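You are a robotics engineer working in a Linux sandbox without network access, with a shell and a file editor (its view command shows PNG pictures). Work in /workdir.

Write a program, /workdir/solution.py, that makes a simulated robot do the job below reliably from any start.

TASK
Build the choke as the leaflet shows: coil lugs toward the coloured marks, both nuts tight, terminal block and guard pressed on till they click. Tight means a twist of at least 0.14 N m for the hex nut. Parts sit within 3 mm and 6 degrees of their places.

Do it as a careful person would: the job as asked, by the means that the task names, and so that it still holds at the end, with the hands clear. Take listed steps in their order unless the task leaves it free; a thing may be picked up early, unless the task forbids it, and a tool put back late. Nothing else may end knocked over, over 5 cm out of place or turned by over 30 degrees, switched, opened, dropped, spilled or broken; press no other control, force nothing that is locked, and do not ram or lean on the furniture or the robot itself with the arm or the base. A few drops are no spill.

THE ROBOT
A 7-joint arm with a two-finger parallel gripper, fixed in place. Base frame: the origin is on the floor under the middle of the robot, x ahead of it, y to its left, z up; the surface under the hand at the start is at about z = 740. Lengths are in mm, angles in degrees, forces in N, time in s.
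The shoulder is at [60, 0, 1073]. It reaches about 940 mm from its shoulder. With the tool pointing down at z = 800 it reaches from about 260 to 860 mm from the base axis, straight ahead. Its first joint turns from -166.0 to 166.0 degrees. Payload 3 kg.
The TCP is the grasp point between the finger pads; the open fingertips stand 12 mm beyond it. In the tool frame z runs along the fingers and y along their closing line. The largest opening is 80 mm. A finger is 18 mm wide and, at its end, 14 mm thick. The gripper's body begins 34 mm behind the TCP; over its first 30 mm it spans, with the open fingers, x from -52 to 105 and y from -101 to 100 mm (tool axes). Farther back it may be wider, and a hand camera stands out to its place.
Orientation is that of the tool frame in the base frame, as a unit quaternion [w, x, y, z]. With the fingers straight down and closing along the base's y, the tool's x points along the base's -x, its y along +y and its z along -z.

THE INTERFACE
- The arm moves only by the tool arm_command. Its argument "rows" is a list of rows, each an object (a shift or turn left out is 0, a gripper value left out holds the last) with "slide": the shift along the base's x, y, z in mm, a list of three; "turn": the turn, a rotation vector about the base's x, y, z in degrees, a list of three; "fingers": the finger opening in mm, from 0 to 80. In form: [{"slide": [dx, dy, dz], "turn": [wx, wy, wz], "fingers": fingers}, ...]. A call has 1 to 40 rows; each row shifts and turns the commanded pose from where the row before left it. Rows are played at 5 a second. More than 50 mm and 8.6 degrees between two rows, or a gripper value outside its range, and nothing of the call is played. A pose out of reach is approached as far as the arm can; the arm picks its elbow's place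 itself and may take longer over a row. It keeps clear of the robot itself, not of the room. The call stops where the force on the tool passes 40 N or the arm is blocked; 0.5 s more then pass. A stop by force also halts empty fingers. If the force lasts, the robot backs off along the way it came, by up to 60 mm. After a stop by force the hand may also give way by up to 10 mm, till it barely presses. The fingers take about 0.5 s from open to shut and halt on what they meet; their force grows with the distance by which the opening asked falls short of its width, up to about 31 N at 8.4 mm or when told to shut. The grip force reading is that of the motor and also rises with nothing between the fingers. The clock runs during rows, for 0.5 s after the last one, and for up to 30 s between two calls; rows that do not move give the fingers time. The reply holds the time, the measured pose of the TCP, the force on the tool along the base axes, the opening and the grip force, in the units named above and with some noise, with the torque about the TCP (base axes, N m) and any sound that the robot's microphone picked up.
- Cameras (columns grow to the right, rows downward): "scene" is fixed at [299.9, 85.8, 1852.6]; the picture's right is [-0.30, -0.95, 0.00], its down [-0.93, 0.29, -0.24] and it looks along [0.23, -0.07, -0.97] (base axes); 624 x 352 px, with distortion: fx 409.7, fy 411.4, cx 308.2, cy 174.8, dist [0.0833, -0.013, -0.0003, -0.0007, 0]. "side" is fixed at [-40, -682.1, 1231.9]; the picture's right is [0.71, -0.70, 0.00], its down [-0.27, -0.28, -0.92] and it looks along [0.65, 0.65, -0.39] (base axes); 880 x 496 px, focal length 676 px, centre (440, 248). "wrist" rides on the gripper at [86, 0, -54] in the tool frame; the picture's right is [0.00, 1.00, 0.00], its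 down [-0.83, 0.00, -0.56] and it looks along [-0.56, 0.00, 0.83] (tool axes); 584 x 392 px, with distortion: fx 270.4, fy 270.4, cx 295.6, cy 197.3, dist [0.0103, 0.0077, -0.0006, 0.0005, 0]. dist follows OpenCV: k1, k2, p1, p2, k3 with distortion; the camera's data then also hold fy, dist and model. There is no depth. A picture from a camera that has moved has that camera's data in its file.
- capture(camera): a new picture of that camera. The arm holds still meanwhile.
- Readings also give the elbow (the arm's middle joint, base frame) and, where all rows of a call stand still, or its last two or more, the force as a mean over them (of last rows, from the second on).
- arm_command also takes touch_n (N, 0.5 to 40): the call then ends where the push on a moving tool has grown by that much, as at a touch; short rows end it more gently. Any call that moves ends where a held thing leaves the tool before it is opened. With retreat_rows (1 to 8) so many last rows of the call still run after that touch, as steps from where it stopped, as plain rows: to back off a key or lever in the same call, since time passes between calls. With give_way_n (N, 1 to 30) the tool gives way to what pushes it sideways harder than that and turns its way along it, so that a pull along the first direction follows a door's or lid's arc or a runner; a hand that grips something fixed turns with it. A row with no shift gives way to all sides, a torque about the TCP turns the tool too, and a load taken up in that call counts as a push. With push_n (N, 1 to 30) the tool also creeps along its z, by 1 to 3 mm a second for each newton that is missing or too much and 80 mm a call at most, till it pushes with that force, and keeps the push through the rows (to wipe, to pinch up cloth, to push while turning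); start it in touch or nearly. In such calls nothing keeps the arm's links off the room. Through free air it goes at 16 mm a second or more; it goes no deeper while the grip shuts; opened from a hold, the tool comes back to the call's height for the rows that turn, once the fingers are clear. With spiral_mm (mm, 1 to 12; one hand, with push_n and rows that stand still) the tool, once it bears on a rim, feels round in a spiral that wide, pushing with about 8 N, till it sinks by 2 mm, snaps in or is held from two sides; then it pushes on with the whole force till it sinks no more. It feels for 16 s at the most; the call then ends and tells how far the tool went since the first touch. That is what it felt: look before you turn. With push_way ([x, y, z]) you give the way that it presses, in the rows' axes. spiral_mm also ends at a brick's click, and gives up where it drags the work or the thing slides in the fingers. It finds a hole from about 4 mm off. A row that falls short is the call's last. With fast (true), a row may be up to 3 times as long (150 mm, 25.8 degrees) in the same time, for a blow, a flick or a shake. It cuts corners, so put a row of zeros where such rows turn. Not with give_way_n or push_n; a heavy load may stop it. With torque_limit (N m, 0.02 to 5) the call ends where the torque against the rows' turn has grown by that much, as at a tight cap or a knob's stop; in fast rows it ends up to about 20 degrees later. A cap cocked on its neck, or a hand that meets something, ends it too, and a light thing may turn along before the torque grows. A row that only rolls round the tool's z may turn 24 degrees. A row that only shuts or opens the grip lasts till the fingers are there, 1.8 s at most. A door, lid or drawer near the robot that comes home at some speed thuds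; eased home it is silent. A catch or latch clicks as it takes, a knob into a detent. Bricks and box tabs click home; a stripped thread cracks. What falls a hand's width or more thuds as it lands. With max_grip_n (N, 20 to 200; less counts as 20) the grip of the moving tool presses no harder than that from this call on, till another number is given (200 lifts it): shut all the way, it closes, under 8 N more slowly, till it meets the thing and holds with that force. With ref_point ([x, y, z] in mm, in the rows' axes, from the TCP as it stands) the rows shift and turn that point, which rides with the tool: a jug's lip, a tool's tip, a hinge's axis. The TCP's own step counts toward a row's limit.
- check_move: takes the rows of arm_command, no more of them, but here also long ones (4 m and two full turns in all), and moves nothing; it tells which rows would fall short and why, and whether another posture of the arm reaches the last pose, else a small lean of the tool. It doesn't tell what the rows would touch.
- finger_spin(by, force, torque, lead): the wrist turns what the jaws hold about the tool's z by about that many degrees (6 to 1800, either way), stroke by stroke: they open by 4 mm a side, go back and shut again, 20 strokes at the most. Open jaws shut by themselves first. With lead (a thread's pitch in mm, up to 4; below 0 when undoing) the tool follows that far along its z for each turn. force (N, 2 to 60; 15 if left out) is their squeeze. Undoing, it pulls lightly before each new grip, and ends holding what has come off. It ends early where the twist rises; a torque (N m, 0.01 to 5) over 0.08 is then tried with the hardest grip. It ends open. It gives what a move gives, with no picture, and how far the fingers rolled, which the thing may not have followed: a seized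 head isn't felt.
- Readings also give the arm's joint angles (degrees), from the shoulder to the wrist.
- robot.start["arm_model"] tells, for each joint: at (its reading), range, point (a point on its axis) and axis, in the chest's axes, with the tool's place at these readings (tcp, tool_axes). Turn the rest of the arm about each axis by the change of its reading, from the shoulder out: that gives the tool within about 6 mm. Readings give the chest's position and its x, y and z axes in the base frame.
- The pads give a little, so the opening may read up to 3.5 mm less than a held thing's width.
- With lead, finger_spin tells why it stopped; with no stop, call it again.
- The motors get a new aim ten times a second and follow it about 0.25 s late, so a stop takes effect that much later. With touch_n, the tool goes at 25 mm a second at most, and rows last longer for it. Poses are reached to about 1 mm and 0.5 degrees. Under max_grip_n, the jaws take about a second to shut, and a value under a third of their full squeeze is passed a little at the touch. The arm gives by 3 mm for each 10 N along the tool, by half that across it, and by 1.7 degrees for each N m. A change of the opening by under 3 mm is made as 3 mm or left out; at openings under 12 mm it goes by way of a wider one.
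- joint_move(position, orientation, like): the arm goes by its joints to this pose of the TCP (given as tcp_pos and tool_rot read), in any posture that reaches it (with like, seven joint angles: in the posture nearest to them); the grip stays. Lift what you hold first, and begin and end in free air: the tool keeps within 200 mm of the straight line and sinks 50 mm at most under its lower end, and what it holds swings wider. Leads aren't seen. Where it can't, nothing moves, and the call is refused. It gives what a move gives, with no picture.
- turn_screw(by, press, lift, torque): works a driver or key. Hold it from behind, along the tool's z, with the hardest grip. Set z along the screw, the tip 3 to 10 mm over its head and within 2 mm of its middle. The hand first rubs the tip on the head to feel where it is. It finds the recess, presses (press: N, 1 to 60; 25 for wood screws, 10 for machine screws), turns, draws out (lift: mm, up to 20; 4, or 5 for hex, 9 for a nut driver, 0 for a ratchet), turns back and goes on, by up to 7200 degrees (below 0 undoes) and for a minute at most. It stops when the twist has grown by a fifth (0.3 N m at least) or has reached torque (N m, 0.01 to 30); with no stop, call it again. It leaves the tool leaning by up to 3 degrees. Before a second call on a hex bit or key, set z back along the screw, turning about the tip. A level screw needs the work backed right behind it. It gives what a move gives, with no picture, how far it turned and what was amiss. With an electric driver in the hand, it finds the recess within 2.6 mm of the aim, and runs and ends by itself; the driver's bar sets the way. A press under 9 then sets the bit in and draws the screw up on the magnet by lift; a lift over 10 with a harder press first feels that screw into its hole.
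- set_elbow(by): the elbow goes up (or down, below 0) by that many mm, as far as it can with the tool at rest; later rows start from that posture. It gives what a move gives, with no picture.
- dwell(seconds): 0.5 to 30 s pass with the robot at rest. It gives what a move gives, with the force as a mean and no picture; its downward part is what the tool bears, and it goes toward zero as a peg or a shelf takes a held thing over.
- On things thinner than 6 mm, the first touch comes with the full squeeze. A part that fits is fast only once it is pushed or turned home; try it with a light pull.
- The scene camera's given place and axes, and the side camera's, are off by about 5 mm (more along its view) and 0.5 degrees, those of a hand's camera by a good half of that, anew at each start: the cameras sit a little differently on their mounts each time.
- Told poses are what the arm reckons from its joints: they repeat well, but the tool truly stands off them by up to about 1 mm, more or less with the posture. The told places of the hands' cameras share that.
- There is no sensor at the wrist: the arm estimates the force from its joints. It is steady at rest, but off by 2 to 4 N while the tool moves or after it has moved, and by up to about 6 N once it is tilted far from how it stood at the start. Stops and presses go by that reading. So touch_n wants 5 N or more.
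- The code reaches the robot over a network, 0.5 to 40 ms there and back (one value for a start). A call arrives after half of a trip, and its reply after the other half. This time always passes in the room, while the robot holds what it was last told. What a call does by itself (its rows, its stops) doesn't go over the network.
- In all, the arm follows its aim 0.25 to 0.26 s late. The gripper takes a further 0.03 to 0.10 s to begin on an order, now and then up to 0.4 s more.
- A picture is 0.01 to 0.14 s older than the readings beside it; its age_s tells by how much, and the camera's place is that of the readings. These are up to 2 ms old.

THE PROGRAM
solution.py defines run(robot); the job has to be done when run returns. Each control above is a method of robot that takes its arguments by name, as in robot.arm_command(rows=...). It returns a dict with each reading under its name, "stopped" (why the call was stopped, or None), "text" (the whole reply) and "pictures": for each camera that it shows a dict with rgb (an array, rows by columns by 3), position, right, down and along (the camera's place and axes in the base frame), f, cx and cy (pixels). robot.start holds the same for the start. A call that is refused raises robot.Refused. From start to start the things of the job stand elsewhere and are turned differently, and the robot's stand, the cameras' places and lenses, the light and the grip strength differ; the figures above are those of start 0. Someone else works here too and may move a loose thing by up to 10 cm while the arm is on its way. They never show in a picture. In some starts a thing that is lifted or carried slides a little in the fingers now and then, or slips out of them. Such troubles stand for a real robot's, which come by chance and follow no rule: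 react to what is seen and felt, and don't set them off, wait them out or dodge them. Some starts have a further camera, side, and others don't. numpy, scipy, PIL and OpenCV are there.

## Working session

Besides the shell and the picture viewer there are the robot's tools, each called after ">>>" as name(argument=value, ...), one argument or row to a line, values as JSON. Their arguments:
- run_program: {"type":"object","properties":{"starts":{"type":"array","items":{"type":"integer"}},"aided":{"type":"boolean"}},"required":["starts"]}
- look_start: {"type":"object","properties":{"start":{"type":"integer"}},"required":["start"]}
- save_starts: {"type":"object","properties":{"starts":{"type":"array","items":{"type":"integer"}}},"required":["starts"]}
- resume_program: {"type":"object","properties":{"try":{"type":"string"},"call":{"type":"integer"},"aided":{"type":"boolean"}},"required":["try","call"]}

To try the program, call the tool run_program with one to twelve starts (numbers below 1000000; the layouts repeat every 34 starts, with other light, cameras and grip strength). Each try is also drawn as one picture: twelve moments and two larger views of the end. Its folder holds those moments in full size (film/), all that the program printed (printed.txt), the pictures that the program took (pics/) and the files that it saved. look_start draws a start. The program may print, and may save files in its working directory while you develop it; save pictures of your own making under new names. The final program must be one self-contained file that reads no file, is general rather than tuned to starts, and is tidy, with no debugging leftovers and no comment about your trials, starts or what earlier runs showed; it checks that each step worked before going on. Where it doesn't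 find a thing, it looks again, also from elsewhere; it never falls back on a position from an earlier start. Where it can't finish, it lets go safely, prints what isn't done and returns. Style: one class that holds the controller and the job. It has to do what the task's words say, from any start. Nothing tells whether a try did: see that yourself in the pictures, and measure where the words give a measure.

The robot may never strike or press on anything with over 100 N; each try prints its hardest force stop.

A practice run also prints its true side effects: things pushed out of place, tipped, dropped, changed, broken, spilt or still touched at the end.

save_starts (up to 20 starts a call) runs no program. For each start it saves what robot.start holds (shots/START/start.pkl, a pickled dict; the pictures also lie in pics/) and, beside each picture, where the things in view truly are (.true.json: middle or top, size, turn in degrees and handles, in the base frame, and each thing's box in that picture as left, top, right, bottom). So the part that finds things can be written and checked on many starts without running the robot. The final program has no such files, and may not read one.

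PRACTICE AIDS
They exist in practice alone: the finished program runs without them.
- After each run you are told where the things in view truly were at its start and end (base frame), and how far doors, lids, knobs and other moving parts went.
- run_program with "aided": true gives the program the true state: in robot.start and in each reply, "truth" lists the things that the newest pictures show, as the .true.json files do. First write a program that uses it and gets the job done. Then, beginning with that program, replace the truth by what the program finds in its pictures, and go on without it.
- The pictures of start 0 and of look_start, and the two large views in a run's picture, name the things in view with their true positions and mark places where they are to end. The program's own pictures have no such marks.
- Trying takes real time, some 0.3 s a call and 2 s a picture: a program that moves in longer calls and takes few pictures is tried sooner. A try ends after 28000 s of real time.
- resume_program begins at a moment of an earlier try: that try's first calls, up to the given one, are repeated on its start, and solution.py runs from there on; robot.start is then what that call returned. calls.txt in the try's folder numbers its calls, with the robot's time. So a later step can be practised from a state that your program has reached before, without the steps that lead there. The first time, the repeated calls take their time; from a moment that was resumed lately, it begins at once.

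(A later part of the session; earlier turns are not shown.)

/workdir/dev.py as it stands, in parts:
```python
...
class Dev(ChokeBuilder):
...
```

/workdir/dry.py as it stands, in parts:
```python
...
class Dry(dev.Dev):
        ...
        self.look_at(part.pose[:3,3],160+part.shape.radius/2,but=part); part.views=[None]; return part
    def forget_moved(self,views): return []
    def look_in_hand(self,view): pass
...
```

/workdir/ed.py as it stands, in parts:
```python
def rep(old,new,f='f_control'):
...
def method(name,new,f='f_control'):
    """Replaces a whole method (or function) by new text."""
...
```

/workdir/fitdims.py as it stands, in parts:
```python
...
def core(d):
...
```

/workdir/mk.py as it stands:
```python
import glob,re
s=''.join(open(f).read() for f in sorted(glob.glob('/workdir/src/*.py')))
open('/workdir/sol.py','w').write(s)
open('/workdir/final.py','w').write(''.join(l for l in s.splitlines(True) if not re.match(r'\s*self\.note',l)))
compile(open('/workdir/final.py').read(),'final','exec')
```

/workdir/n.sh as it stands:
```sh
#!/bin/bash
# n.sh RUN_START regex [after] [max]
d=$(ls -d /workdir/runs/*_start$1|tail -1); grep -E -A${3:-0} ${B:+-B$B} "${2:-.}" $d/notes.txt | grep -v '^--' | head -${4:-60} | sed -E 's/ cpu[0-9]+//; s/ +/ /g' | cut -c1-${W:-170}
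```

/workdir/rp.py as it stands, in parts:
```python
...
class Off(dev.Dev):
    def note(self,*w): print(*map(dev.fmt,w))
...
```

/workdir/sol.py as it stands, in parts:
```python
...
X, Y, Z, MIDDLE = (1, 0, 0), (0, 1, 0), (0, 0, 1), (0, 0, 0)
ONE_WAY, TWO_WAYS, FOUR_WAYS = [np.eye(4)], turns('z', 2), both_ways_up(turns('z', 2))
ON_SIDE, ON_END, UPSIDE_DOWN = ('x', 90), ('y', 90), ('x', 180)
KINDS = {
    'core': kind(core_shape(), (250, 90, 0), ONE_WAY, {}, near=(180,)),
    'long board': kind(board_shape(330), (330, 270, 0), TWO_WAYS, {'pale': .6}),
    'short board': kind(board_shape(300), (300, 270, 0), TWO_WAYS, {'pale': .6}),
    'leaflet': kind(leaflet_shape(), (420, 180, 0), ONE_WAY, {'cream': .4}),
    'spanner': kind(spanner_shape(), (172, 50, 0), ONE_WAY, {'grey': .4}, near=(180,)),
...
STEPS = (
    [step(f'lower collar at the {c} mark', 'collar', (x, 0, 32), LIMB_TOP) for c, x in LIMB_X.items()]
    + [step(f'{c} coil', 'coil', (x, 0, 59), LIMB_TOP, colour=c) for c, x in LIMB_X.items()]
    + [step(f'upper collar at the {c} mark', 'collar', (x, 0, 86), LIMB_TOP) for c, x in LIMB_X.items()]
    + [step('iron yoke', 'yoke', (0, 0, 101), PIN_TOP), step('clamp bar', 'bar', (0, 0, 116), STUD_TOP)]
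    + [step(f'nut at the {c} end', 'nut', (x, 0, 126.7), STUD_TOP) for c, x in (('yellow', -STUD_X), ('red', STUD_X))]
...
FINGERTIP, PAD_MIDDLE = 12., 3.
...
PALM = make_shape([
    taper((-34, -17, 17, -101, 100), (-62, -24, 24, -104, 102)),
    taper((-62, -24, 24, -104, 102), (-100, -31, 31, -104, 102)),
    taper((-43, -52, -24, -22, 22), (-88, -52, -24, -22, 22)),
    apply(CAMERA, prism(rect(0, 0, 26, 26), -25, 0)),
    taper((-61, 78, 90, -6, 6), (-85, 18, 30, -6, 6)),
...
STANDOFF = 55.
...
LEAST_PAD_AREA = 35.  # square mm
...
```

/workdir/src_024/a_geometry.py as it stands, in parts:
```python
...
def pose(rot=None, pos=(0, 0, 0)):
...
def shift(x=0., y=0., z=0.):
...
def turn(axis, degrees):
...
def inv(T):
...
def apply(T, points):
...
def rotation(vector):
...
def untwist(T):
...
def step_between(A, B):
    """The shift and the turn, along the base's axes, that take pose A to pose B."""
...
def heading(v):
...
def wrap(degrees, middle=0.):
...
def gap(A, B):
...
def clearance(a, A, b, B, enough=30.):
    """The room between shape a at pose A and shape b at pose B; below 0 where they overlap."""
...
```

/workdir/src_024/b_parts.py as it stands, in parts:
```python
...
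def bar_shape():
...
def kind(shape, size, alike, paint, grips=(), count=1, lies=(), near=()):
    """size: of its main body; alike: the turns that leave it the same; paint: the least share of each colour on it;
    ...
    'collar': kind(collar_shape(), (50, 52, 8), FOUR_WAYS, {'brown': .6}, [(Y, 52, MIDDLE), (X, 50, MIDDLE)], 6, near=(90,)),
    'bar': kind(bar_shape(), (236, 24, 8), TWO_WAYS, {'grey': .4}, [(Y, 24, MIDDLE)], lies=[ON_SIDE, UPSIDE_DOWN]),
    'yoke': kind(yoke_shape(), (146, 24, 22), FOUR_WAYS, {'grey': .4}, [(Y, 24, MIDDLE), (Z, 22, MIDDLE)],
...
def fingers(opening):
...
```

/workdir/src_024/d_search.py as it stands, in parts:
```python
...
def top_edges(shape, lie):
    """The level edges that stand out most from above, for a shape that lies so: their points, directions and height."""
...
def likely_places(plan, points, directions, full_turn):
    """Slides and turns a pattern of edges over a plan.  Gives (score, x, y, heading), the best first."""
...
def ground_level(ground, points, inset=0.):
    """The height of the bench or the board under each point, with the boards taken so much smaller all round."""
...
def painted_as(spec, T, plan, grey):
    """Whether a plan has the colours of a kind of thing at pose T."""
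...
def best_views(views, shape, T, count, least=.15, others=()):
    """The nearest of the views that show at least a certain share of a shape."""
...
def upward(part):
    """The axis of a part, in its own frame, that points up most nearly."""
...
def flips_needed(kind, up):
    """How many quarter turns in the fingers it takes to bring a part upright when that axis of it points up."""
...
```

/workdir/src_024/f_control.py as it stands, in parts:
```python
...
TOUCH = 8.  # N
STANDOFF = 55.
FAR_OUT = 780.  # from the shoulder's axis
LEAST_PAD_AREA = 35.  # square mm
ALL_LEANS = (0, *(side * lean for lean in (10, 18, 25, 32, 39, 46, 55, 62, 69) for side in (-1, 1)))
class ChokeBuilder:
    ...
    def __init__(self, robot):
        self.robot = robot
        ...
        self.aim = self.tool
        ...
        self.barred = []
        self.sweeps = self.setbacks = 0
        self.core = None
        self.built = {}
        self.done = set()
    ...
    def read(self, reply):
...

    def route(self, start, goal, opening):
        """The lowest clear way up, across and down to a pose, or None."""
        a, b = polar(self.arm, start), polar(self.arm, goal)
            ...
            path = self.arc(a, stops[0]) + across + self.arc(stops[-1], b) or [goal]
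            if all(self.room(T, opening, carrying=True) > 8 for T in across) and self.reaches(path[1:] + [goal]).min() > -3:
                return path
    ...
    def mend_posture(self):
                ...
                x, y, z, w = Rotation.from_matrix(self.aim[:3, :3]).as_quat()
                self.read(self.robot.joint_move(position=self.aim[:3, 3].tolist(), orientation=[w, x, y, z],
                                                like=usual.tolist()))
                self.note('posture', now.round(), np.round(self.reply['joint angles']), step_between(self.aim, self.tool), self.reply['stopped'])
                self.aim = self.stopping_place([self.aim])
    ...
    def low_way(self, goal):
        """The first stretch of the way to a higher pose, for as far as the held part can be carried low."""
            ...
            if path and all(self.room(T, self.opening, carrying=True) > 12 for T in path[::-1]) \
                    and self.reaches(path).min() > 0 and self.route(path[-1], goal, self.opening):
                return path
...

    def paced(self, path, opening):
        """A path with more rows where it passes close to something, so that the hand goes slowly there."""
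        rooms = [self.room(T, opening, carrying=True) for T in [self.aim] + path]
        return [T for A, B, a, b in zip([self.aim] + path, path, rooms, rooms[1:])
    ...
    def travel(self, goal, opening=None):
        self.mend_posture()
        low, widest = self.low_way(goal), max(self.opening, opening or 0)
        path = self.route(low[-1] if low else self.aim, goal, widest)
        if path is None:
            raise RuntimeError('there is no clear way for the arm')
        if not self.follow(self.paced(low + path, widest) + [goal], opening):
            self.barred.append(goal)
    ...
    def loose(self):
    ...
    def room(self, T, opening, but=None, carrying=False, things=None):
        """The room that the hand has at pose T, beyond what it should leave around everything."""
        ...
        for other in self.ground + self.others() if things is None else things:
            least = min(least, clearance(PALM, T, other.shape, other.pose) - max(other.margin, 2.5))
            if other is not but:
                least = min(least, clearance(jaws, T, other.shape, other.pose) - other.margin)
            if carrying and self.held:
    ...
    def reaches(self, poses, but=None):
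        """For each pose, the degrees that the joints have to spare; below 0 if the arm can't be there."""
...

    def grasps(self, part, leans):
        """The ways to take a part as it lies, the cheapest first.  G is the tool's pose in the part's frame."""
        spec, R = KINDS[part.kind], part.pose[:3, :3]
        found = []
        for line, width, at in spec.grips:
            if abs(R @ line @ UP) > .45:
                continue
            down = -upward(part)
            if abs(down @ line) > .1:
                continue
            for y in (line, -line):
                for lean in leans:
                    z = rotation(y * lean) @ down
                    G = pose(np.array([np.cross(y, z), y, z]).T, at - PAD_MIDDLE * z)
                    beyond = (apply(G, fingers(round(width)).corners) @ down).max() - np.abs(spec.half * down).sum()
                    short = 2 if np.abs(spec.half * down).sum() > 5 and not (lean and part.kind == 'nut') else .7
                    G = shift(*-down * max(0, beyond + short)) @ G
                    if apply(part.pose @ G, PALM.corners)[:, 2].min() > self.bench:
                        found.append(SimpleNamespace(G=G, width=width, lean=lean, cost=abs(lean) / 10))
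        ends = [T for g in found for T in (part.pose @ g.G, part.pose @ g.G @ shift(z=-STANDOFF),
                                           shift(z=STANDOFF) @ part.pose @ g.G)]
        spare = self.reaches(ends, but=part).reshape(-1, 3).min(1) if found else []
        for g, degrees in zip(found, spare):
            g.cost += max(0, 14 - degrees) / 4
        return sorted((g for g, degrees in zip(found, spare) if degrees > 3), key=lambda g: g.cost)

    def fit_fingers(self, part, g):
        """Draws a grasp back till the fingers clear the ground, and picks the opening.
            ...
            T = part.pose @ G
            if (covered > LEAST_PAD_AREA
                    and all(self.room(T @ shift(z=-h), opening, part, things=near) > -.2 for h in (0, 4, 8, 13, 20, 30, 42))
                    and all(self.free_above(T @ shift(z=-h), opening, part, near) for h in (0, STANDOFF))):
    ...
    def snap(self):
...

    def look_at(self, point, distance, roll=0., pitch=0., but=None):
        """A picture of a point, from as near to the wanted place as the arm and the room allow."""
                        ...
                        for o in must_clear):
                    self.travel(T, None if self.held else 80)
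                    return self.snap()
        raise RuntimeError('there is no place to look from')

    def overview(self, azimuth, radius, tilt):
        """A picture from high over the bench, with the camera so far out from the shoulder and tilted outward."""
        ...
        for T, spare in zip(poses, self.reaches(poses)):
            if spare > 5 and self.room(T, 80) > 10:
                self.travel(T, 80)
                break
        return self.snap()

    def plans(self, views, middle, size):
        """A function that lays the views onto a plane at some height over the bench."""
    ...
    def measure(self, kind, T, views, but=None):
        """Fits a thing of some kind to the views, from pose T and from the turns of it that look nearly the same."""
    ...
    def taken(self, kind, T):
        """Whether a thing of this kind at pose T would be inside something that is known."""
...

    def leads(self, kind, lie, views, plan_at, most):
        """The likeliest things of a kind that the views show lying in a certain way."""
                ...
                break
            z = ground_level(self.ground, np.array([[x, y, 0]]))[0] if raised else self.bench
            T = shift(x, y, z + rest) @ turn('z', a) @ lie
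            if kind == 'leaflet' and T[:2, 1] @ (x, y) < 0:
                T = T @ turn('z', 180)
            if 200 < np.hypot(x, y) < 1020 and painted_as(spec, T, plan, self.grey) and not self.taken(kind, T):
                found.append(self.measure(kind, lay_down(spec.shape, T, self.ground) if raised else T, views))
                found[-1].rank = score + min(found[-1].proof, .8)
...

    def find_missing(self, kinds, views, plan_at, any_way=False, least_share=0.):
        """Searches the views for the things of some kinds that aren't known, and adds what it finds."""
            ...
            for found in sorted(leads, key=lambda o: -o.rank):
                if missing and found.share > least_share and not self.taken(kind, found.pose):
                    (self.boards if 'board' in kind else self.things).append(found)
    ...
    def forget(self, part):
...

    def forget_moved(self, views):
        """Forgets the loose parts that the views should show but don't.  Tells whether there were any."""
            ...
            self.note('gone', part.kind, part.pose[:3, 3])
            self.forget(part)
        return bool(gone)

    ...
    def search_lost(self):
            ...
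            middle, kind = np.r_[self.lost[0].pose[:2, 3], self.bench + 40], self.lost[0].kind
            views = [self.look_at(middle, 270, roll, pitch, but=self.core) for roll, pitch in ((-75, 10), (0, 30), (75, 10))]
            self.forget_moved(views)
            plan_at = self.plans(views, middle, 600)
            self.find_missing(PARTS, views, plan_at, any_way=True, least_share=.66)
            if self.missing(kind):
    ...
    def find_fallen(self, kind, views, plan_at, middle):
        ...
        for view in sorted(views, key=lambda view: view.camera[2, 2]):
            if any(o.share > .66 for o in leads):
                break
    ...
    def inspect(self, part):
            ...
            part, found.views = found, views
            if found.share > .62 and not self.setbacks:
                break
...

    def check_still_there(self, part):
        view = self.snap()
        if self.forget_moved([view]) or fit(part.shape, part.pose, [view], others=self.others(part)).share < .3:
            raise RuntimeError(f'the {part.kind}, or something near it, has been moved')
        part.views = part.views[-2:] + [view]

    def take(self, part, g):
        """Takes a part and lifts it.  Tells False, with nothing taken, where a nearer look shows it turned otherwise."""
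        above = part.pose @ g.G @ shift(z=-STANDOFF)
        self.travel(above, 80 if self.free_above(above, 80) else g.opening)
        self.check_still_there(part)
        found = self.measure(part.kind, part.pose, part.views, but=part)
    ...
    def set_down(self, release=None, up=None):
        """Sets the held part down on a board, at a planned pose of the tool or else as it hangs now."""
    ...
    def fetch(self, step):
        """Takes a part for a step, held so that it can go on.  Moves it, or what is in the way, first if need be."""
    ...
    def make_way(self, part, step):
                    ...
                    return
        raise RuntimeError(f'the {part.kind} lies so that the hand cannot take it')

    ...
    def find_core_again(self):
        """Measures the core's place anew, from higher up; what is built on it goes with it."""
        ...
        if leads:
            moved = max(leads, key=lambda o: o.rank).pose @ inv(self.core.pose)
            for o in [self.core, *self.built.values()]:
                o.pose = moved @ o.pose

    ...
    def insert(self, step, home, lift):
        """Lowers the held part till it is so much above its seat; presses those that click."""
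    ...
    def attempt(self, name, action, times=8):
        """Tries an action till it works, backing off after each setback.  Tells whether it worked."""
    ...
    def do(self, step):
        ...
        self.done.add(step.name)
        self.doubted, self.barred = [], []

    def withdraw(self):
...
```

```bash
cd /workdir && cat > x.py <<'E'
from ed import *
# (a) both openings
rep('''    def route(self, start, goal, opening):
        """The lowest clear way up, across and down to a pose, or None."""''','''    def way_room(self, T, openings):
        return min(self.room(T, opening, carrying=True) for opening in openings)

    def route(self, start, goal, openings):
        """The lowest way up, across and down to a pose that is clear at each of some openings; or None."""''')
rep("if all(self.room(T, opening, carrying=True) > 8 for T in across) and","if all(self.way_room(T, openings) > 8 for T in across) and")
rep("self.route(path[-1], goal, self.opening):","self.route(path[-1], goal, [self.opening]):")
rep("def paced(self, path, opening):","def paced(self, path, openings):")
rep("rooms = [self.room(T, opening, carrying=True) for T in [self.aim] + path]","rooms = [self.way_room(T, openings) for T in [self.aim] + path]")
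rep('''        low, widest = self.low_way(goal), max(self.opening, opening or 0)
        path = self.route(low[-1] if low else self.aim, goal, widest)''','''        low, openings = self.low_way(goal), {round(w) for w in (self.opening, opening) if w is not None}
        path = self.route(low[-1] if low else self.aim, goal, openings)''')
rep("self.paced(low + path, widest)","self.paced(low + path, openings)")
# (b)
rep('''                self.read(self.robot.joint_move(position=self.aim[:3, 3].tolist(), orientation=[w, x, y, z],
                                                like=usual.tolist()))
''','''                with suppress(self.robot.Refused):
                    self.read(self.robot.joint_move(position=self.aim[:3, 3].tolist(), orientation=[w, x, y, z],
                                                    like=usual.tolist()))
''')
# (c)
rep('''        raise RuntimeError('there is no place to look from')''','''        return self.overview(heading(out), np.clip(np.hypot(*out[:2]) - 140, 370, 600), 23)''')
rep('''                    self.travel(T, None if self.held else 80)
                    return self.snap()''','''                    return self.snap_from(T)''')
rep('''            if spare > 5 and self.room(T, 80) > 10:
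                self.travel(T, 80)
                break
''','''            if spare > 5 and self.room(T, 80, carrying=True) > 10:
                return self.snap_from(T)
''')
rep('''    def look_at(self, point,''','''    def snap_from(self, T):
        self.travel(T, None if self.held else 80)
        return self.snap()

    def look_at(self, point,''')
# (d)
method('check_still_there','''
    def check_still_there(self, part):
        view, others = self.snap(), self.others(part)
        if self.forget_moved([view]):
            raise RuntimeError('something has been moved')
        if best_views([view], part.shape, part.pose, 1, .5, others):
            if fit(part.shape, part.pose, [view], others=others).share < .3:
                self.barred.append(self.aim)
                raise RuntimeError(f'the {part.kind} is not where it was')
            part.views = part.views[-2:] + [view]
''')
# (e)
rep('''            z = ground_level(self.ground, np.array([[x, y, 0]]))[0] if raised else self.bench
            T = shift(x, y, z + rest) @ turn('z', a) @ lie
''','''            z = ground_level(self.ground, np.array([[x, y, 0]]))[0] if raised else self.bench
            T = shift(x, y, z + rest) @ turn('z', a) @ lie
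''')
rep('''            if 200 < np.hypot(x, y) < 1020 and painted_as(spec, T, plan, self.grey) and not self.taken(kind, T):
''','''            if self.at_hand(T) and painted_as(spec, T, plan, self.grey) and not self.taken(kind, T):
                for view in best_views(views, spec.shape, T, 1):
                    ray = (x, y, plan.z) - view.camera[:3, 3]
                    T = shift(*ray[:2] * (z + rest + level - plan.z) / ray[2]) @ T
''')
rep('''    def leads(self, kind,''','''    def at_hand(self, T):
        """Whether a place is on the stretch of bench that the work is done on."""
        aside = wrap(heading(T[:3, 3]) - heading(self.core.pose[:3, 3])) if self.core else 0
        return 200 < np.hypot(*T[:2, 3]) < 1020 and abs(aside) < 80

    def leads(self, kind,''')
rep("if found.share > .62 and not self.setbacks:","if found.share > .62 and not self.setbacks and not flips_needed(part.kind, upward(part)):")
# (f)
rep("def find_missing(self, kinds, views, plan_at, any_way=False, least_share=0.):","def find_missing(self, kinds, views, plan_at, any_way=False, beyond_doubt=False):")
rep("if missing and found.share > least_share and not self.taken(kind, found.pose):","""sure = found.share > .66 and found.proof > .35
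                if missing and (sure or not beyond_doubt) and not self.taken(kind, found.pose):""")
rep("any_way=True, least_share=.66)","any_way=True, beyond_doubt=True)")
rep("if any(o.share > .66 for o in leads):","if any(o.share > .66 and o.proof > .35 for o in leads):")
# (g)
method('forget_moved','''
    def has_moved(self, o, views, least):
        """Whether views from nearby that should show a certain share of a thing don't show it where it was."""
        return (best_views(views, o.shape, o.pose, 1, least, self.others(o))
                and min(gap(view.camera, o.pose) for view in views) < 380
                and self.measure(o.kind, o.pose, views, but=o).share < .28)

    def forget_moved(self, views):
        """Forgets the loose parts that the views should show but don't.  Tells whether there were any."""
        gone = [o for o in self.loose() if self.has_moved(o, views, .8)]
        for part in gone:
            self.note('gone', part.kind, part.pose[:3, 3])
            self.forget(part)
        return bool(gone)

    def catch_up(self, views):
        """Takes note of what the views show to have been moved."""
        if self.setbacks and self.has_moved(self.core, views, .15):
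            self.find_core_again()
        self.forget_moved(views)
''')
rep('''(75, 10))]
            self.forget_moved(views)''','''(75, 10))]
            self.catch_up(views)''')
rep('''            self.forget(part)
            self.forget_moved(views)''','''            self.forget(part)
            self.catch_up(views)''')
rep('''            moved = max(leads, key=lambda o: o.rank).pose @ inv(self.core.pose)
''','''            moved = max(leads, key=lambda o: o.rank).pose @ inv(self.core.pose)
            self.note('core again', step_between(self.core.pose, moved @ self.core.pose))
''')
# margins
rep('''            least = min(least, clearance(PALM, T, other.shape, other.pose) - max(other.margin, 2.5))
            if other is not but:
                least = min(least, clearance(jaws, T, other.shape, other.pose) - other.margin)''','''            least = min(least, clearance(PALM, T, other.shape, other.pose) - max(other.margin, 2.5))
            if other is not but:
                least = min(least, clearance(jaws, T, other.shape, other.pose) - min(other.margin, self.widest_berth))''')
rep('''        self.sweeps = self.setbacks = 0
''','''        self.sweeps = self.setbacks = 0
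        self.widest_berth = BERTH
''')
rep('''STANDOFF = 55.
''','''STANDOFF = 55.
BERTH, NARROW_BERTH = 5., .8  # the most room that the fingers leave round anything: as a rule, and where there is no other way
''')
rep('''        raise RuntimeError(f'the {part.kind} lies so that the hand cannot take it')''','''        self.widest_berth = NARROW_BERTH
        raise RuntimeError(f'the {part.kind} lies so that the hand cannot take it')''')
rep("        self.doubted, self.barred = [], []\n","        self.doubted, self.barred, self.widest_berth = [], [], BERTH\n")
E
python x.py; head -30 src/a_geometry.py
```

```text
"""Builds the three-phase choke that the leaflet shows, guided by the wrist camera.

Lengths are in mm and angles in degrees unless a name says otherwise.  A pose is a 4x4 matrix.
"""
from functools import lru_cache
from itertools import islice
from types import SimpleNamespace

import cv2
import numpy as np
from scipy.fft import fft2, ifft2, next_fast_len
from scipy.optimize import linprog
from scipy.spatial import ConvexHull
from scipy.spatial.transform import Rotation

UP = np.array([0., 0., 1.])


# ---------------------------------------------------------------- poses

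def pose(rot=None, pos=(0, 0, 0)):
    T = np.eye(4)
    if rot is not None:
        T[:3, :3] = rot
    T[:3, 3] = pos
    return T


def shift(x=0., y=0., z=0.):
    return pose(None, (x, y, z))
```

```bash
cd /workdir && cat > x.py <<'E'
from ed import *
rep("from functools import lru_cache\n","from contextlib import suppress\nfrom functools import lru_cache\n",'a_geometry')
rep("""    'bar': kind(bar_shape(), (236, 24, 8), TWO_WAYS, {'grey': .4}, [(Y, 24, MIDDLE)], lies=[ON_SIDE, UPSIDE_DOWN]),""",
"""    'bar': kind(bar_shape(), (236, 24, 8), TWO_WAYS, {'grey': .4}, [(Y, 24, MIDDLE), (X, 62, (0, 0, 7))],  # or by its pegs
                lies=[ON_SIDE, UPSIDE_DOWN]),""",'b_parts')
method('grasps','''
    def grasps(self, part, leans):
        """The ways to take a part as it lies, the cheapest first.  G is the tool's pose in the part's frame."""
        spec, down = KINDS[part.kind], -upward(part)
        found = []
        for line, width, at in spec.grips:
            on_top = (np.abs(at) > spec.half).any()
            if abs(part.pose[2, :3] @ line) > .45 or abs(down @ line) > .1 or on_top and at @ down >= 0:
                continue
            floor = np.abs(spec.half * down).sum() * (-1 if on_top else 1)
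            for y in (line, -line):
                for lean in leans:
                    z = rotation(y * lean) @ down
                    G = pose(np.array([np.cross(y, z), y, z]).T, at - PAD_MIDDLE * z)
                    beyond = (apply(G, fingers(round(width)).corners) @ down).max() - floor
                    short = 2 if floor > 5 and not (lean and part.kind == 'nut') else .7
                    G = shift(*-down * max(0, beyond + short)) @ G
                    if apply(part.pose @ G, PALM.corners)[:, 2].min() > self.bench:
                        found.append(SimpleNamespace(G=G, width=width, lean=lean, on_top=on_top,
                                                     cost=abs(lean) / 10 + 5 * on_top))
        ends = [T for g in found for T in (part.pose @ g.G, part.pose @ g.G @ shift(z=-STANDOFF),
                                           shift(z=STANDOFF) @ part.pose @ g.G)]
        spare = self.reaches(ends, but=part).reshape(-1, 3).min(1) if found else []
        for g, degrees in zip(found, spare):
            g.cost += max(0, 14 - degrees) / 4
        return sorted((g for g, degrees in zip(found, spare) if degrees > 3), key=lambda g: g.cost)
''')
rep("            if (covered > LEAST_PAD_AREA\n","            if ((covered > LEAST_PAD_AREA or g.on_top)\n")
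E
python x.py; python mk.py; export OMP_NUM_THREADS=1 OPENBLAS_NUM_THREADS=1; python dry.py 3,13,4,6,22,26,28,1; cat sv.py
```

```text
"""Replays the parts search of logged surveys and compares with the truth."""
import glob,pickle,sys,time,json
import sol,tr
from sol import *
from multiprocessing import Pool
class R: pass
r=R(); r.start=pickle.load(open('shots/0/start.pkl','rb'))
class B(ChokeBuilder):
    def note(self,*w): pass
def one(d):
    L=pickle.load(open(d+'/log.pkl','rb')); s=list(pickle.load(open(d+'/states.pkl','rb')).values())[0]
    k=next(i for i,(v,T) in enumerate(L) if len(T)>15); V=[v for v,_ in L[:k-5]]
    for v in V: v.rgb=cv2.imdecode(v.rgb,1); v.camera=v.told@s['mount']
    b=B(r); b.grey=s['grey']; b.things=[thing(o['kind'],o['pose']) for o in s['things'] if o['kind'] not in PARTS]; b.core=b.things[0]; b.boards=[thing(o['kind'],o['pose']) for o in s['ground']]
    t=time.process_time(); b.find_missing(PARTS,V,b.plans(V,b.core.pose[:3,3],1400)); t=time.process_time()-t
    n=int(d.split('start')[1])%34
    pickle.dump(dict(s,things=[dict(kind=o.kind,pose=o.pose,colour=o.colour,seated=False,margin=o.margin if o.kind!='core' else 2.,name=None,held=False) for o in b.things]),open(f'v/new{n}.pkl','wb'))
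    P=np.array([t['centre'] for t in tr.truth(n)])
    bad=[(o.kind,(inv(b.core.pose)@o.pose)[:3,3].round().tolist(),round(o.share,2),round(o.proof,2)) for o in b.loose() if np.linalg.norm(P[:,:2]-o.pose[:2,3],axis=1).min()>12]
    return f"{d[5:]} views {len(V)} cpu {t:.0f} missing {[k for k in PARTS if b.missing(k)]} bad {bad}"
if __name__=='__main__':
    for s in Pool(2).imap(one,sorted(glob.glob(sys.argv[1]))): print(s,flush=True)multiprocessing.pool.RemoteTraceback: 
"""
Traceback (most recent call last):
  File "/workdir/dry.py", line 64, in one
    try: b,s=dry(n)
             ~~~^^^
  File "/workdir/dry.py", line 48, in dry
    with contextlib.redirect_stdout(io.StringIO()): ok=b.attempt(st.name,lambda:b.do(st),2)
                                                       ~~~~~~~~~^^^^^^^^^^^^^^^^^^^^^^^^^^^
  File "/workdir/sol.py", line 2060, in attempt
    action()
    ~~~~~~^^
  File "/workdir/dry.py", line 48, in <lambda>
    with contextlib.redirect_stdout(io.StringIO()): ok=b.attempt(st.name,lambda:b.do(st),2)
                                                                                ~~~~^^^^
  File "/workdir/dev.py", line 33, in do
    self.states[(step.name,self.robot.n)]=self.state(); super().do(step)
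                                                        ~~~~~~~~~~^^^^^^
  File "/workdir/sol.py", line 2075, in do
    self.fetch(step)
    ~~~~~~~~~~^^^^^^
  File "/workdir/sol.py", line 1769, in fetch
    if self.take(part, g):
       ~~~~~~~~~^^^^^^^^^
  File "/workdir/dry.py", line 21, in take
    def take(self,part,g): self.want=g.width-.5; return super().take(part,g)
                                                        ~~~~~~~~~~~~^^^^^^^^
  File "/workdir/dev.py", line 16, in take
    ok=super().take(part,g)
  File "/workdir/sol.py", line 1665, in take
    self.check_still_there(part)
    ~~~~~~~~~~~~~~~~~~~~~~^^^^^^
  File "/workdir/sol.py", line 1655, in check_still_there
    if best_views([view], part.shape, part.pose, 1, .5, others):
       ~~~~~~~~~~^^^^^^^^^^^^^^^^^^^^^^^^^^^^^^^^^^^^^^^^^^^^^^
  File "/workdir/sol.py", line 745, in best_views
    shares = [in_sight(view, points, others).mean() for view in views]
              ~~~~~~~~^^^^^^^^^^^^^^^^^^^^^^
  File "/workdir/sol.py", line 442, in in_sight
    local = apply(inv(view.camera), points)
                      ^^^^^^^^^^^
AttributeError: 'NoneType' object has no attribute 'camera'
"""

The above exception was the direct cause of the following exception:

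Traceback (most recent call last):
  File "/workdir/dry.py", line 68, in <module>
    for s in Pool(2).imap(one,ns): print(s,flush=True)
             ~~~~~~~~~~~~^^^^^^^^
AttributeError: 'NoneType' object has no attribute 'camera'
```

```bash
cd /workdir && sed -i 's/    def forget_moved(self,views): return \[\]/    def forget_moved(self,views): return []\n    def check_still_there(self,part): pass/' dry.py && export OMP_NUM_THREADS=1 OPENBLAS_NUM_THREADS=1; python dry.py 3,13,4,6,22,26,28,1; mkdir -p v/keepnew; time python sv.py 'runs/024*'
```

```text
3: cpu 18 motion 521s setbacks 0 coil(48,-18) bar(62,0) guard(33,-10)
13: cpu 17 motion 485s setbacks 0 coil(48,55) bar(62,-32)
4: cpu 18 motion 499s setbacks 0 coil(48,25) nut(13,-18)
6: cpu 20 motion 565s setbacks 0 coil(59,-39) collar(50,-18) PUSH block block(32,-10) guard(33,39)
22: cpu 26 motion 608s setbacks 0 coil(59,25) DRAG collar collar(50,-25) yoke(22,-32) yoke(24,-62) bar(62,-10) nut(15,32)
26: cpu 24 motion 567s setbacks 0 coil(59,-25) DRAG collar collar(50,0) nut(15,-25) guard(33,-10)
28: cpu 18 motion 511s setbacks 0 collar(50,-25) bar(62,0) nut(15,32)
1: cpu 17 motion 472s setbacks 0 PUSH yoke bar(24,-10)
024_start36 views 11 cpu 12 missing ['guard'] bad []
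024_start37 views 11 cpu 13 missing [] bad []
024_start38 views 11 cpu 11 missing [] bad []
024_start39 views 11 cpu 12 missing [] bad []
024_start41 views 12 cpu 13 missing [] bad []
024_start42 views 11 cpu 12 missing [] bad []
024_start43 views 11 cpu 11 missing [] bad []
024_start44 views 11 cpu 12 missing [] bad []
024_start47 views 11 cpu 12 missing [] bad []
024_start49 views 11 cpu 12 missing [] bad []
024_start50 views 11 cpu 13 missing [] bad []
024_start51 views 12 cpu 12 missing [] bad []
real	1m14.646s
user	2m25.264s
sys	0m1.479s
```

```bash
cd /workdir && grep -m3 -n 'guard' runs/024_start36/notes.txt | cut -c1-160; cat > x.py <<'E'
from rp import *
for d,i in (('024_start37',92),('024_start47',171),('024_start47',177),('024_start47',179)):
    b=at(d,i); part=next(o for o in b.things if o.kind=='bar'); b.forget(part); views=[b.V[i]]
    plan_at=b.plans(views,part.pose[:3,3],240+2*part.shape.radius)
    L=[o for lie in KINDS['bar'].lies for o in b.leads('bar',lie,views,plan_at,2)]
    print(d,i,[(untwist(o.pose).round().tolist(),round(o.share,2),round(o.proof,2)) for o in L])
E
python x.py; cat devsol.py; cat >> dev.py <<'E'
def fetch_only(robot,names,**kw):
    """survey, then only take the named steps' parts and set them down again"""
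    def job(b):
        b.attempt('survey',b.survey,3)
        for st in STEPS:
            if st.name in names:
                b.note('STEP',st.name)
                def act():
                    if not b.held: b.fetch(st)
                    b.note('FETCHED'); b.set_down()
                b.attempt(st.name,act,4)
    Dev.run=job; run(robot,**kw)
E
cat > solution.py <<'E'
import sys; sys.path.insert(0,'/workdir')
import dev
def run(robot): dev.fetch_only(robot,['clamp bar'])
E
```

```text
26:106 c58 v26 cpu28 found guard None [625.94 118.14 755.61   0.01  -0.02  89.92] 0.71 1.00
024_start37 92 [([824.0, 313.0, 744.0, -0.0, -1.0, 150.0], np.float64(0.89), np.float64(0.47)), ([823.0, 310.0, 749.0, 46.0, 173.0, -1.0], np.float64(0.73), np.float64(0.28))]
024_start47 171 [([804.0, 370.0, 744.0, -0.0, -1.0, 141.0], np.float64(0.73), np.float64(0.35)), ([803.0, 366.0, 750.0, 61.0, 169.0, -0.0], np.float64(0.67), np.float64(0.19))]
024_start47 177 [([793.0, 357.0, 744.0, -0.0, -1.0, 141.0], np.float64(0.74), np.float64(0.36)), ([786.0, 358.0, 750.0, 60.0, 169.0, -0.0], np.float64(0.67), np.float64(0.18))]
024_start47 179 []
import sys; sys.path.insert(0,'/workdir')
from dev import run
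```

>>> run_program(
  starts=[3,13,22,47],
)

```text
start 3: the program ran to its end; ended at 299 s after 102 calls; force stops 0; side effects: none; picture: runs/025_start3/film.png
truly, at the start (base frame, mm): choke core middle [485.0, 365.0, 808.0], turned -43.0 degrees; insulating collar middle [299.0, 370.0, 744.0], turned 102.0 degrees; insulating collar middle [134.0, 544.0, 752.0], turned -130.0 degrees; choke coil middle [317.0, 688.0, 771.0], turned 137.0 degrees; insulating collar middle [88.0, 618.0, 752.0], turned 162.0 degrees; insulating collar middle [566.0, 546.0, 744.0], turned 17.0 degrees; choke coil middle [260.0, 577.0, 771.0], turned -95.0 degrees; insulating collar middle [412.0, 277.0, 744.0], turned -85.0 degrees; insulating collar middle [596.0, 437.0, 744.0], turned -147.0 degrees; choke coil middle [442.0, 758.0, 763.0], turned 141.0 degrees; iron yoke middle [824.0, -33.0, 756.0], turned 170.0 degrees; clamp bar middle [749.0, 355.0, 747.0], turned 151.0 degrees; hex nut middle [639.0, 222.0, 754.0], turned 62.0 degrees; hex nut middle [817.0, 139.0, 754.0], turned 94.0 degrees; terminal block middle [735.0, 125.0, 760.0], turned -47.0 degrees; terminal guard middle [865.0, 72.0, 753.0], turned -175.0 degrees
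truly, at the end (base frame, mm): choke core middle [485.0, 365.0, 808.0], turned -43.0 degrees; insulating collar middle [299.0, 370.0, 744.0], turned 102.0 degrees; insulating collar middle [134.0, 544.0, 752.0], turned -130.0 degrees; choke coil middle [317.0, 688.0, 771.0], turned 137.0 degrees; insulating collar middle [88.0, 618.0, 752.0], turned 162.0 degrees; insulating collar middle [566.0, 546.0, 744.0], turned 17.0 degrees; choke coil middle [260.0, 577.0, 771.0], turned -95.0 degrees; insulating collar middle [412.0, 277.0, 744.0], turned -85.0 degrees; insulating collar middle [646.0, 72.0, 763.0], turned 180.0 degrees; choke coil middle [442.0, 758.0, 763.0], turned 141.0 degrees; iron yoke middle [824.0, -33.0, 756.0], turned 170.0 degrees; clamp bar middle [749.0, 355.0, 747.0], turned 151.0 degrees; hex nut middle [639.0, 222.0, 754.0], turned 62.0 degrees; hex nut middle [817.0, 139.0, 754.0], turned 94.0 degrees; terminal block middle [735.0, 125.0, 760.0], turned -47.0 degrees; terminal guard middle [865.0, 72.0, 753.0], turned -175.0 degrees
clamp bar: the bar lies so that the hand cannot take it
clamp bar: the bar lies so that the hand cannot take it
clamp bar: the bar lies so that the hand cannot take it
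clamp bar: the bar lies so that the hand cannot take it

start 13: the program ran to its end; ended at 111 s after 61 calls; force stops 0; side effects: none; picture: runs/025_start13/film.png
truly, at the start (base frame, mm): choke core middle [450.0, 481.0, 808.0], turned -30.0 degrees; insulating collar middle [242.0, 642.0, 752.0], turned -75.0 degrees; insulating collar middle [-35.0, 698.0, 744.0], turned 15.0 degrees; choke coil middle [368.0, 828.0, 763.0], turned -51.0 degrees; insulating collar middle [95.0, 549.0, 751.0], turned -125.0 degrees; insulating collar middle [74.0, 783.0, 744.0], turned -46.0 degrees; choke coil middle [231.0, 765.0, 771.0], turned 154.0 degrees; insulating collar middle [432.0, 318.0, 744.0], turned -68.0 degrees; insulating collar middle [390.0, 738.0, 744.0], turned -149.0 degrees; choke coil middle [294.0, 393.0, 763.0], turned 119.0 degrees; iron yoke middle [646.0, 407.0, 759.0], turned -143.0 degrees; clamp bar middle [845.0, 389.0, 747.0], turned -71.0 degrees; hex nut middle [605.0, 163.0, 754.0], turned -64.0 degrees; hex nut middle [627.0, 120.0, 754.0], turned -54.0 degrees; terminal block middle [678.0, 71.0, 759.0], turned 19.0 degrees; terminal guard middle [772.0, 168.0, 754.0], turned -33.0 degrees
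truly, at the end (base frame, mm): choke core middle [450.0, 481.0, 808.0], turned -30.0 degrees; insulating collar middle [242.0, 642.0, 752.0], turned -75.0 degrees; insulating collar middle [-35.0, 698.0, 744.0], turned 15.0 degrees; choke coil middle [368.0, 828.0, 763.0], turned -51.0 degrees; insulating collar middle [95.0, 549.0, 751.0], turned -125.0 degrees; insulating collar middle [74.0, 783.0, 744.0], turned -46.0 degrees; choke coil middle [231.0, 765.0, 771.0], turned 154.0 degrees; insulating collar middle [432.0, 318.0, 744.0], turned -68.0 degrees; insulating collar middle [390.0, 738.0, 744.0], turned -149.0 degrees; choke coil middle [294.0, 393.0, 763.0], turned 119.0 degrees; iron yoke middle [646.0, 407.0, 759.0], turned -143.0 degrees; clamp bar middle [662.0, 269.0, 755.0], turned -180.0 degrees; hex nut middle [605.0, 163.0, 754.0], turned -64.0 degrees; hex nut middle [627.0, 120.0, 754.0], turned -54.0 degrees; terminal block middle [678.0, 71.0, 759.0], turned 19.0 degrees; terminal guard middle [772.0, 168.0, 754.0], turned -33.0 degrees

start 22: the program ran to its end; ended at 127 s after 71 calls; force stops 0; side effects: none; picture: runs/025_start22/film.png
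truly, at the start (base frame, mm): choke core middle [421.0, 285.0, 808.0], turned 32.0 degrees; insulating collar middle [69.0, 517.0, 752.0], turned -148.0 degrees; insulating collar middle [295.0, 436.0, 752.0], turned -160.0 degrees; choke coil middle [323.0, 813.0, 763.0], turned -148.0 degrees; insulating collar middle [112.0, 627.0, 752.0], turned -68.0 degrees; insulating collar middle [472.0, 750.0, 744.0], turned -23.0 degrees; choke coil middle [172.0, 712.0, 768.0], turned -148.0 degrees; insulating collar middle [423.0, 457.0, 744.0], turned -148.0 degrees; insulating collar middle [593.0, 451.0, 744.0], turned 151.0 degrees; choke coil middle [427.0, 607.0, 768.0], turned 26.0 degrees; iron yoke middle [603.0, 271.0, 752.0], turned -148.0 degrees; clamp bar middle [851.0, 164.0, 755.0], turned -70.0 degrees; hex nut middle [728.0, 312.0, 754.0], turned -163.0 degrees; hex nut middle [480.0, 167.0, 747.0], turned 23.0 degrees; terminal block middle [653.0, 190.0, 760.0], turned -57.0 degrees; terminal guard middle [734.0, 103.0, 755.0], turned 62.0 degrees
truly, at the end (base frame, mm): choke core middle [421.0, 285.0, 808.0], turned 32.0 degrees; insulating collar middle [69.0, 517.0, 752.0], turned -148.0 degrees; insulating collar middle [295.0, 436.0, 752.0], turned -160.0 degrees; choke coil middle [323.0, 813.0, 763.0], turned -148.0 degrees; insulating collar middle [112.0, 627.0, 752.0], turned -68.0 degrees; insulating collar middle [472.0, 750.0, 744.0], turned -23.0 degrees; choke coil middle [172.0, 712.0, 768.0], turned -148.0 degrees; insulating collar middle [423.0, 457.0, 744.0], turned -148.0 degrees; insulating collar middle [593.0, 451.0, 744.0], turned 151.0 degrees; choke coil middle [427.0, 607.0, 768.0], turned 26.0 degrees; iron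 yoke middle [603.0, 271.0, 752.0], turned -148.0 degrees; clamp bar middle [202.0, 531.0, 755.0], turned 100.0 degrees; hex nut middle [728.0, 312.0, 754.0], turned -163.0 degrees; hex nut middle [480.0, 167.0, 747.0], turned 23.0 degrees; terminal block middle [653.0, 190.0, 760.0], turned -57.0 degrees; terminal guard middle [734.0, 103.0, 755.0], turned 62.0 degrees

start 47: the program ran to its end; ended at 113 s after 62 calls; force stops 0; side effects: none; picture: runs/025_start47/film.png
truly, at the start (base frame, mm): choke core middle [450.0, 481.0, 808.0], turned -30.0 degrees; insulating collar middle [242.0, 642.0, 752.0], turned -75.0 degrees; insulating collar middle [-35.0, 698.0, 744.0], turned 15.0 degrees; choke coil middle [368.0, 828.0, 763.0], turned -51.0 degrees; insulating collar middle [95.0, 549.0, 751.0], turned -125.0 degrees; insulating collar middle [74.0, 783.0, 744.0], turned -46.0 degrees; choke coil middle [231.0, 765.0, 771.0], turned 154.0 degrees; insulating collar middle [432.0, 318.0, 744.0], turned -68.0 degrees; insulating collar middle [390.0, 738.0, 744.0], turned -149.0 degrees; choke coil middle [294.0, 393.0, 763.0], turned 119.0 degrees; iron yoke middle [646.0, 407.0, 759.0], turned -143.0 degrees; clamp bar middle [845.0, 389.0, 747.0], turned -71.0 degrees; hex nut middle [605.0, 163.0, 754.0], turned -64.0 degrees; hex nut middle [627.0, 120.0, 754.0], turned -54.0 degrees; terminal block middle [678.0, 71.0, 759.0], turned 19.0 degrees; terminal guard middle [772.0, 168.0, 754.0], turned -33.0 degrees
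truly, at the end (base frame, mm): choke core middle [450.0, 481.0, 808.0], turned -30.0 degrees; insulating collar middle [242.0, 642.0, 752.0], turned -75.0 degrees; insulating collar middle [-35.0, 698.0, 744.0], turned 15.0 degrees; choke coil middle [368.0, 828.0, 763.0], turned -51.0 degrees; insulating collar middle [95.0, 549.0, 751.0], turned -125.0 degrees; insulating collar middle [74.0, 783.0, 744.0], turned -46.0 degrees; choke coil middle [231.0, 765.0, 771.0], turned 154.0 degrees; insulating collar middle [432.0, 318.0, 744.0], turned -68.0 degrees; insulating collar middle [390.0, 738.0, 744.0], turned -149.0 degrees; choke coil middle [294.0, 393.0, 763.0], turned 119.0 degrees; iron yoke middle [646.0, 407.0, 759.0], turned -143.0 degrees; clamp bar middle [661.0, 269.0, 755.0], turned 180.0 degrees; hex nut middle [605.0, 163.0, 754.0], turned -64.0 degrees; hex nut middle [627.0, 120.0, 754.0], turned -54.0 degrees; terminal block middle [678.0, 71.0, 759.0], turned 19.0 degrees; terminal guard middle [772.0, 168.0, 754.0], turned -33.0 degrees
```

```bash
cd /workdir && ./n.sh 3 'STEP' 14 16; ./n.sh 13 'STEP' 14 16
```

```text
100 c57 v26 STEP clamp bar
108 c59 v27 inspect bar None [ 0.76 0.72 1.59 -0.24 0.28 0.05] 0.81 ((1.00 0.41) (1.00 0.41) (-1.00 0.28))
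108 c59 v27 direct None
108 c59 v27 move bar None
108 c59 v27 move bar None
108 c59 v27 push bar None
140 c61 v28 inspect collar None [-0.16 0.41 0.04 -0.1 0.19 0. ] 0.85 ((1.00 0.40) (1.00 0.40))
140 c61 v28 move collar (52 0 66 [0. 0. 1.] [ 6.97 585.91 760.77 -6.97 0. -0. ])
142 c63 v29 before grasp [ 0.15 -0.01 -0.01 -0.03 -0.02 -0.02] 0.80
148 c67 v29 grip 51.10 36.00
157 c71 v29 stop stopped in row 2: changed by as much as was asked [642.2 71.1 777.3] (2.20 -2.10 0.70) [ 22. 36. -14. 117. 17. 29. -4.]
162 c75 v30 inspect bar None [ 0.3 0.01 0.12 0.04 0.05 -0.04] 0.83 ((1.00 0.42) (1.00 0.42) (-1.00 0.26))
162 c75 v30 direct None
162 c75 v30 move bar None
162 c75 v30 move bar None
49 c33 v15 STEP clamp bar
65 c35 v16 inspect bar None [ 0.72 0.47 -0.25 0.18 0.23 -0.18] 0.77 ((1.00 0.38) (-1.00 0.28) (-1.00 0.20))
65 c35 v16 direct None
65 c35 v16 move bar (62 32 76 [0. 0. 1.] [ 24.07 659.74 771.61 65.93 -29.22 13.05])
72 c37 v17 before grasp [ 0.09 -0.39 -0.39 -0.03 -0.01 0.01] 0.79
77 c41 v17 grip 61.00 39.20
94 c49 v18 inspect bar None [-0.06 0.32 -0.1 -0.1 0.06 0.18] 0.72 ((1.00 0.35) (1.00 0.35))
94 c49 v18 direct (24 0 38 0.00)
98 c51 v19 before grasp [ 0.04 0.11 -0.44 0.06 -0.2 -0.07] 0.77
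102 c55 v19 grip 23.70 39.80
104 c56 v19 FETCHED
111 c61 v19 END
```

```bash
cd /workdir && head -30 runs/025_start3/notes.txt | grep -E 'found (span|long|short|leaf)|calib|gone' | cut -c1-140; python show.py runs/025_start3 30 33; ls runs/025_start3/film
```

```text
30 c23 v10 cpu3 calibrated [-0.64  2.   -4.06 -0.27  0.25  0.4 ] [483.94 364.47 740.31  -0.12   0.02 -42.87] 0.70 [130. 127. 121.]
30 c23 v10 cpu3 found long board None [726.03 140.47 739.97   0.     0.    55.37] 0.59 1.04
30 c23 v10 cpu3 found short board None [255.81 594.67 739.97  -0.     0.    44.57] 0.68 1.39
30 c23 v10 cpu4 found leaflet None [663.62 571.21 740.01   0.    -0.   -39.79] 0.72 0.72
49 c33 v15 cpu5 calibrated [-0.39 -0.19 -2.85 -0.59  0.1   0.22] [484.31 364.05 739.77  -0.25  -0.06 -42.91] 0.69 [176. 170. 161.]
00_0s.png
01_13s.png
02_26s.png
03_43s.png
04_67s.png
05_79s.png
06_100s.png
07_140s.png
08_156s.png
09_203s.png
10_254s.png
11_299s.png
```

View /workdir/runs/025_start3/film.png

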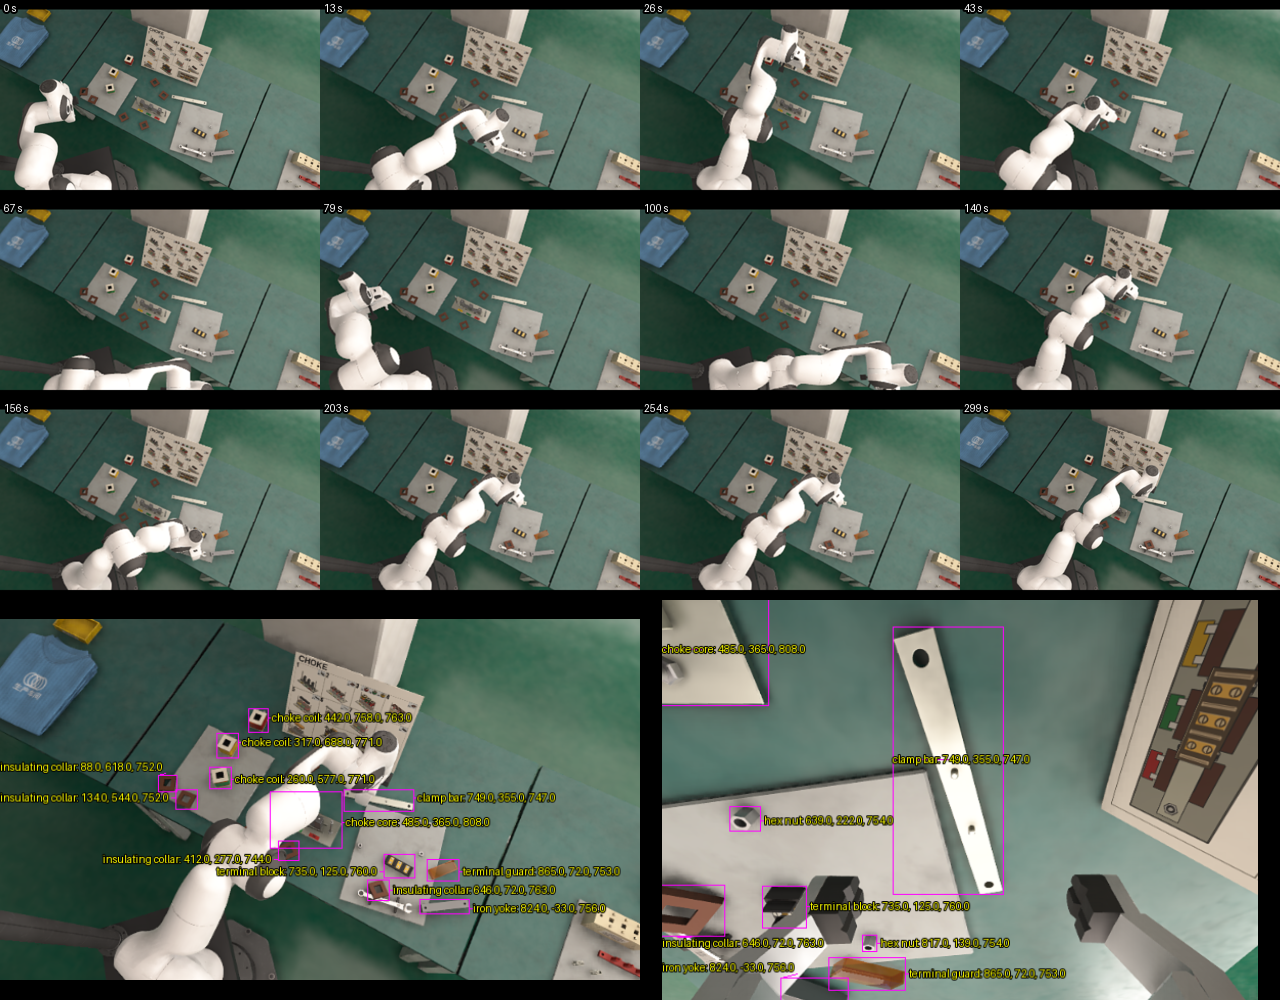

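```bash
cd /workdir && for d in runs/02[0-5]*; do for k in spanner leaflet 'long board' 'short board'; do grep -q "found $k" $d/notes.txt || echo "$d no $k"; done; done; grep -h 'found spanner' runs/02[0-5]*/notes.txt | awk '{print $(NF-1),$NF}' | sort -n | head -12 | tr '\n' ';'; cat > x.py <<'E'
from rp import *
b=at('025_start3',16); views=b.V[:11]
for v in views: v.camera=v.told@b.mount
b.things=[o for o in b.things if o.kind in('core','leaflet')]
plan_at=b.plans(views,b.core.pose[:3,3],1400); spec=KINDS['spanner']; lie=np.eye(4)
points,directions,level=top_edges(spec.shape,lie); print(level)
plan=plan_at(8*round((level+4)/8),2)
for score,x,y,a in likely_places(plan,points,directions,180)[:6]:
    T=shift(x,y,748)@turn('z',a); o=b.measure('spanner',T,views); print(np.round([score,x,y,a],2),painted_as(spec,T,plan,b.grey),untwist(o.pose),round(o.share,2),round(o.proof,2),len(best_views(views,spec.shape,T,8)))
cv2.imwrite('v/a.png',plan.colours[::-1,:,::-1])
E
python x.py
```

```text
runs/025_start3 no spanner
0.36 0.22;0.39 0.26;0.39 0.31;0.39 0.32;0.39 0.53;0.40 0.32;0.41 0.30;0.41 0.31;0.42 0.33;0.42 0.42;0.42 0.59;0.43 0.28;Traceback (most recent call last):
  File "/workdir/x.py", line 2, in <module>
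    b=at('025_start3',16); views=b.V[:11]
  File "/workdir/rp.py", line 13, in at
    b.grey,b.mount=S[0]['grey'],S[0]['mount']; b.L=L
                   ~^^^
IndexError: list index out of range
```

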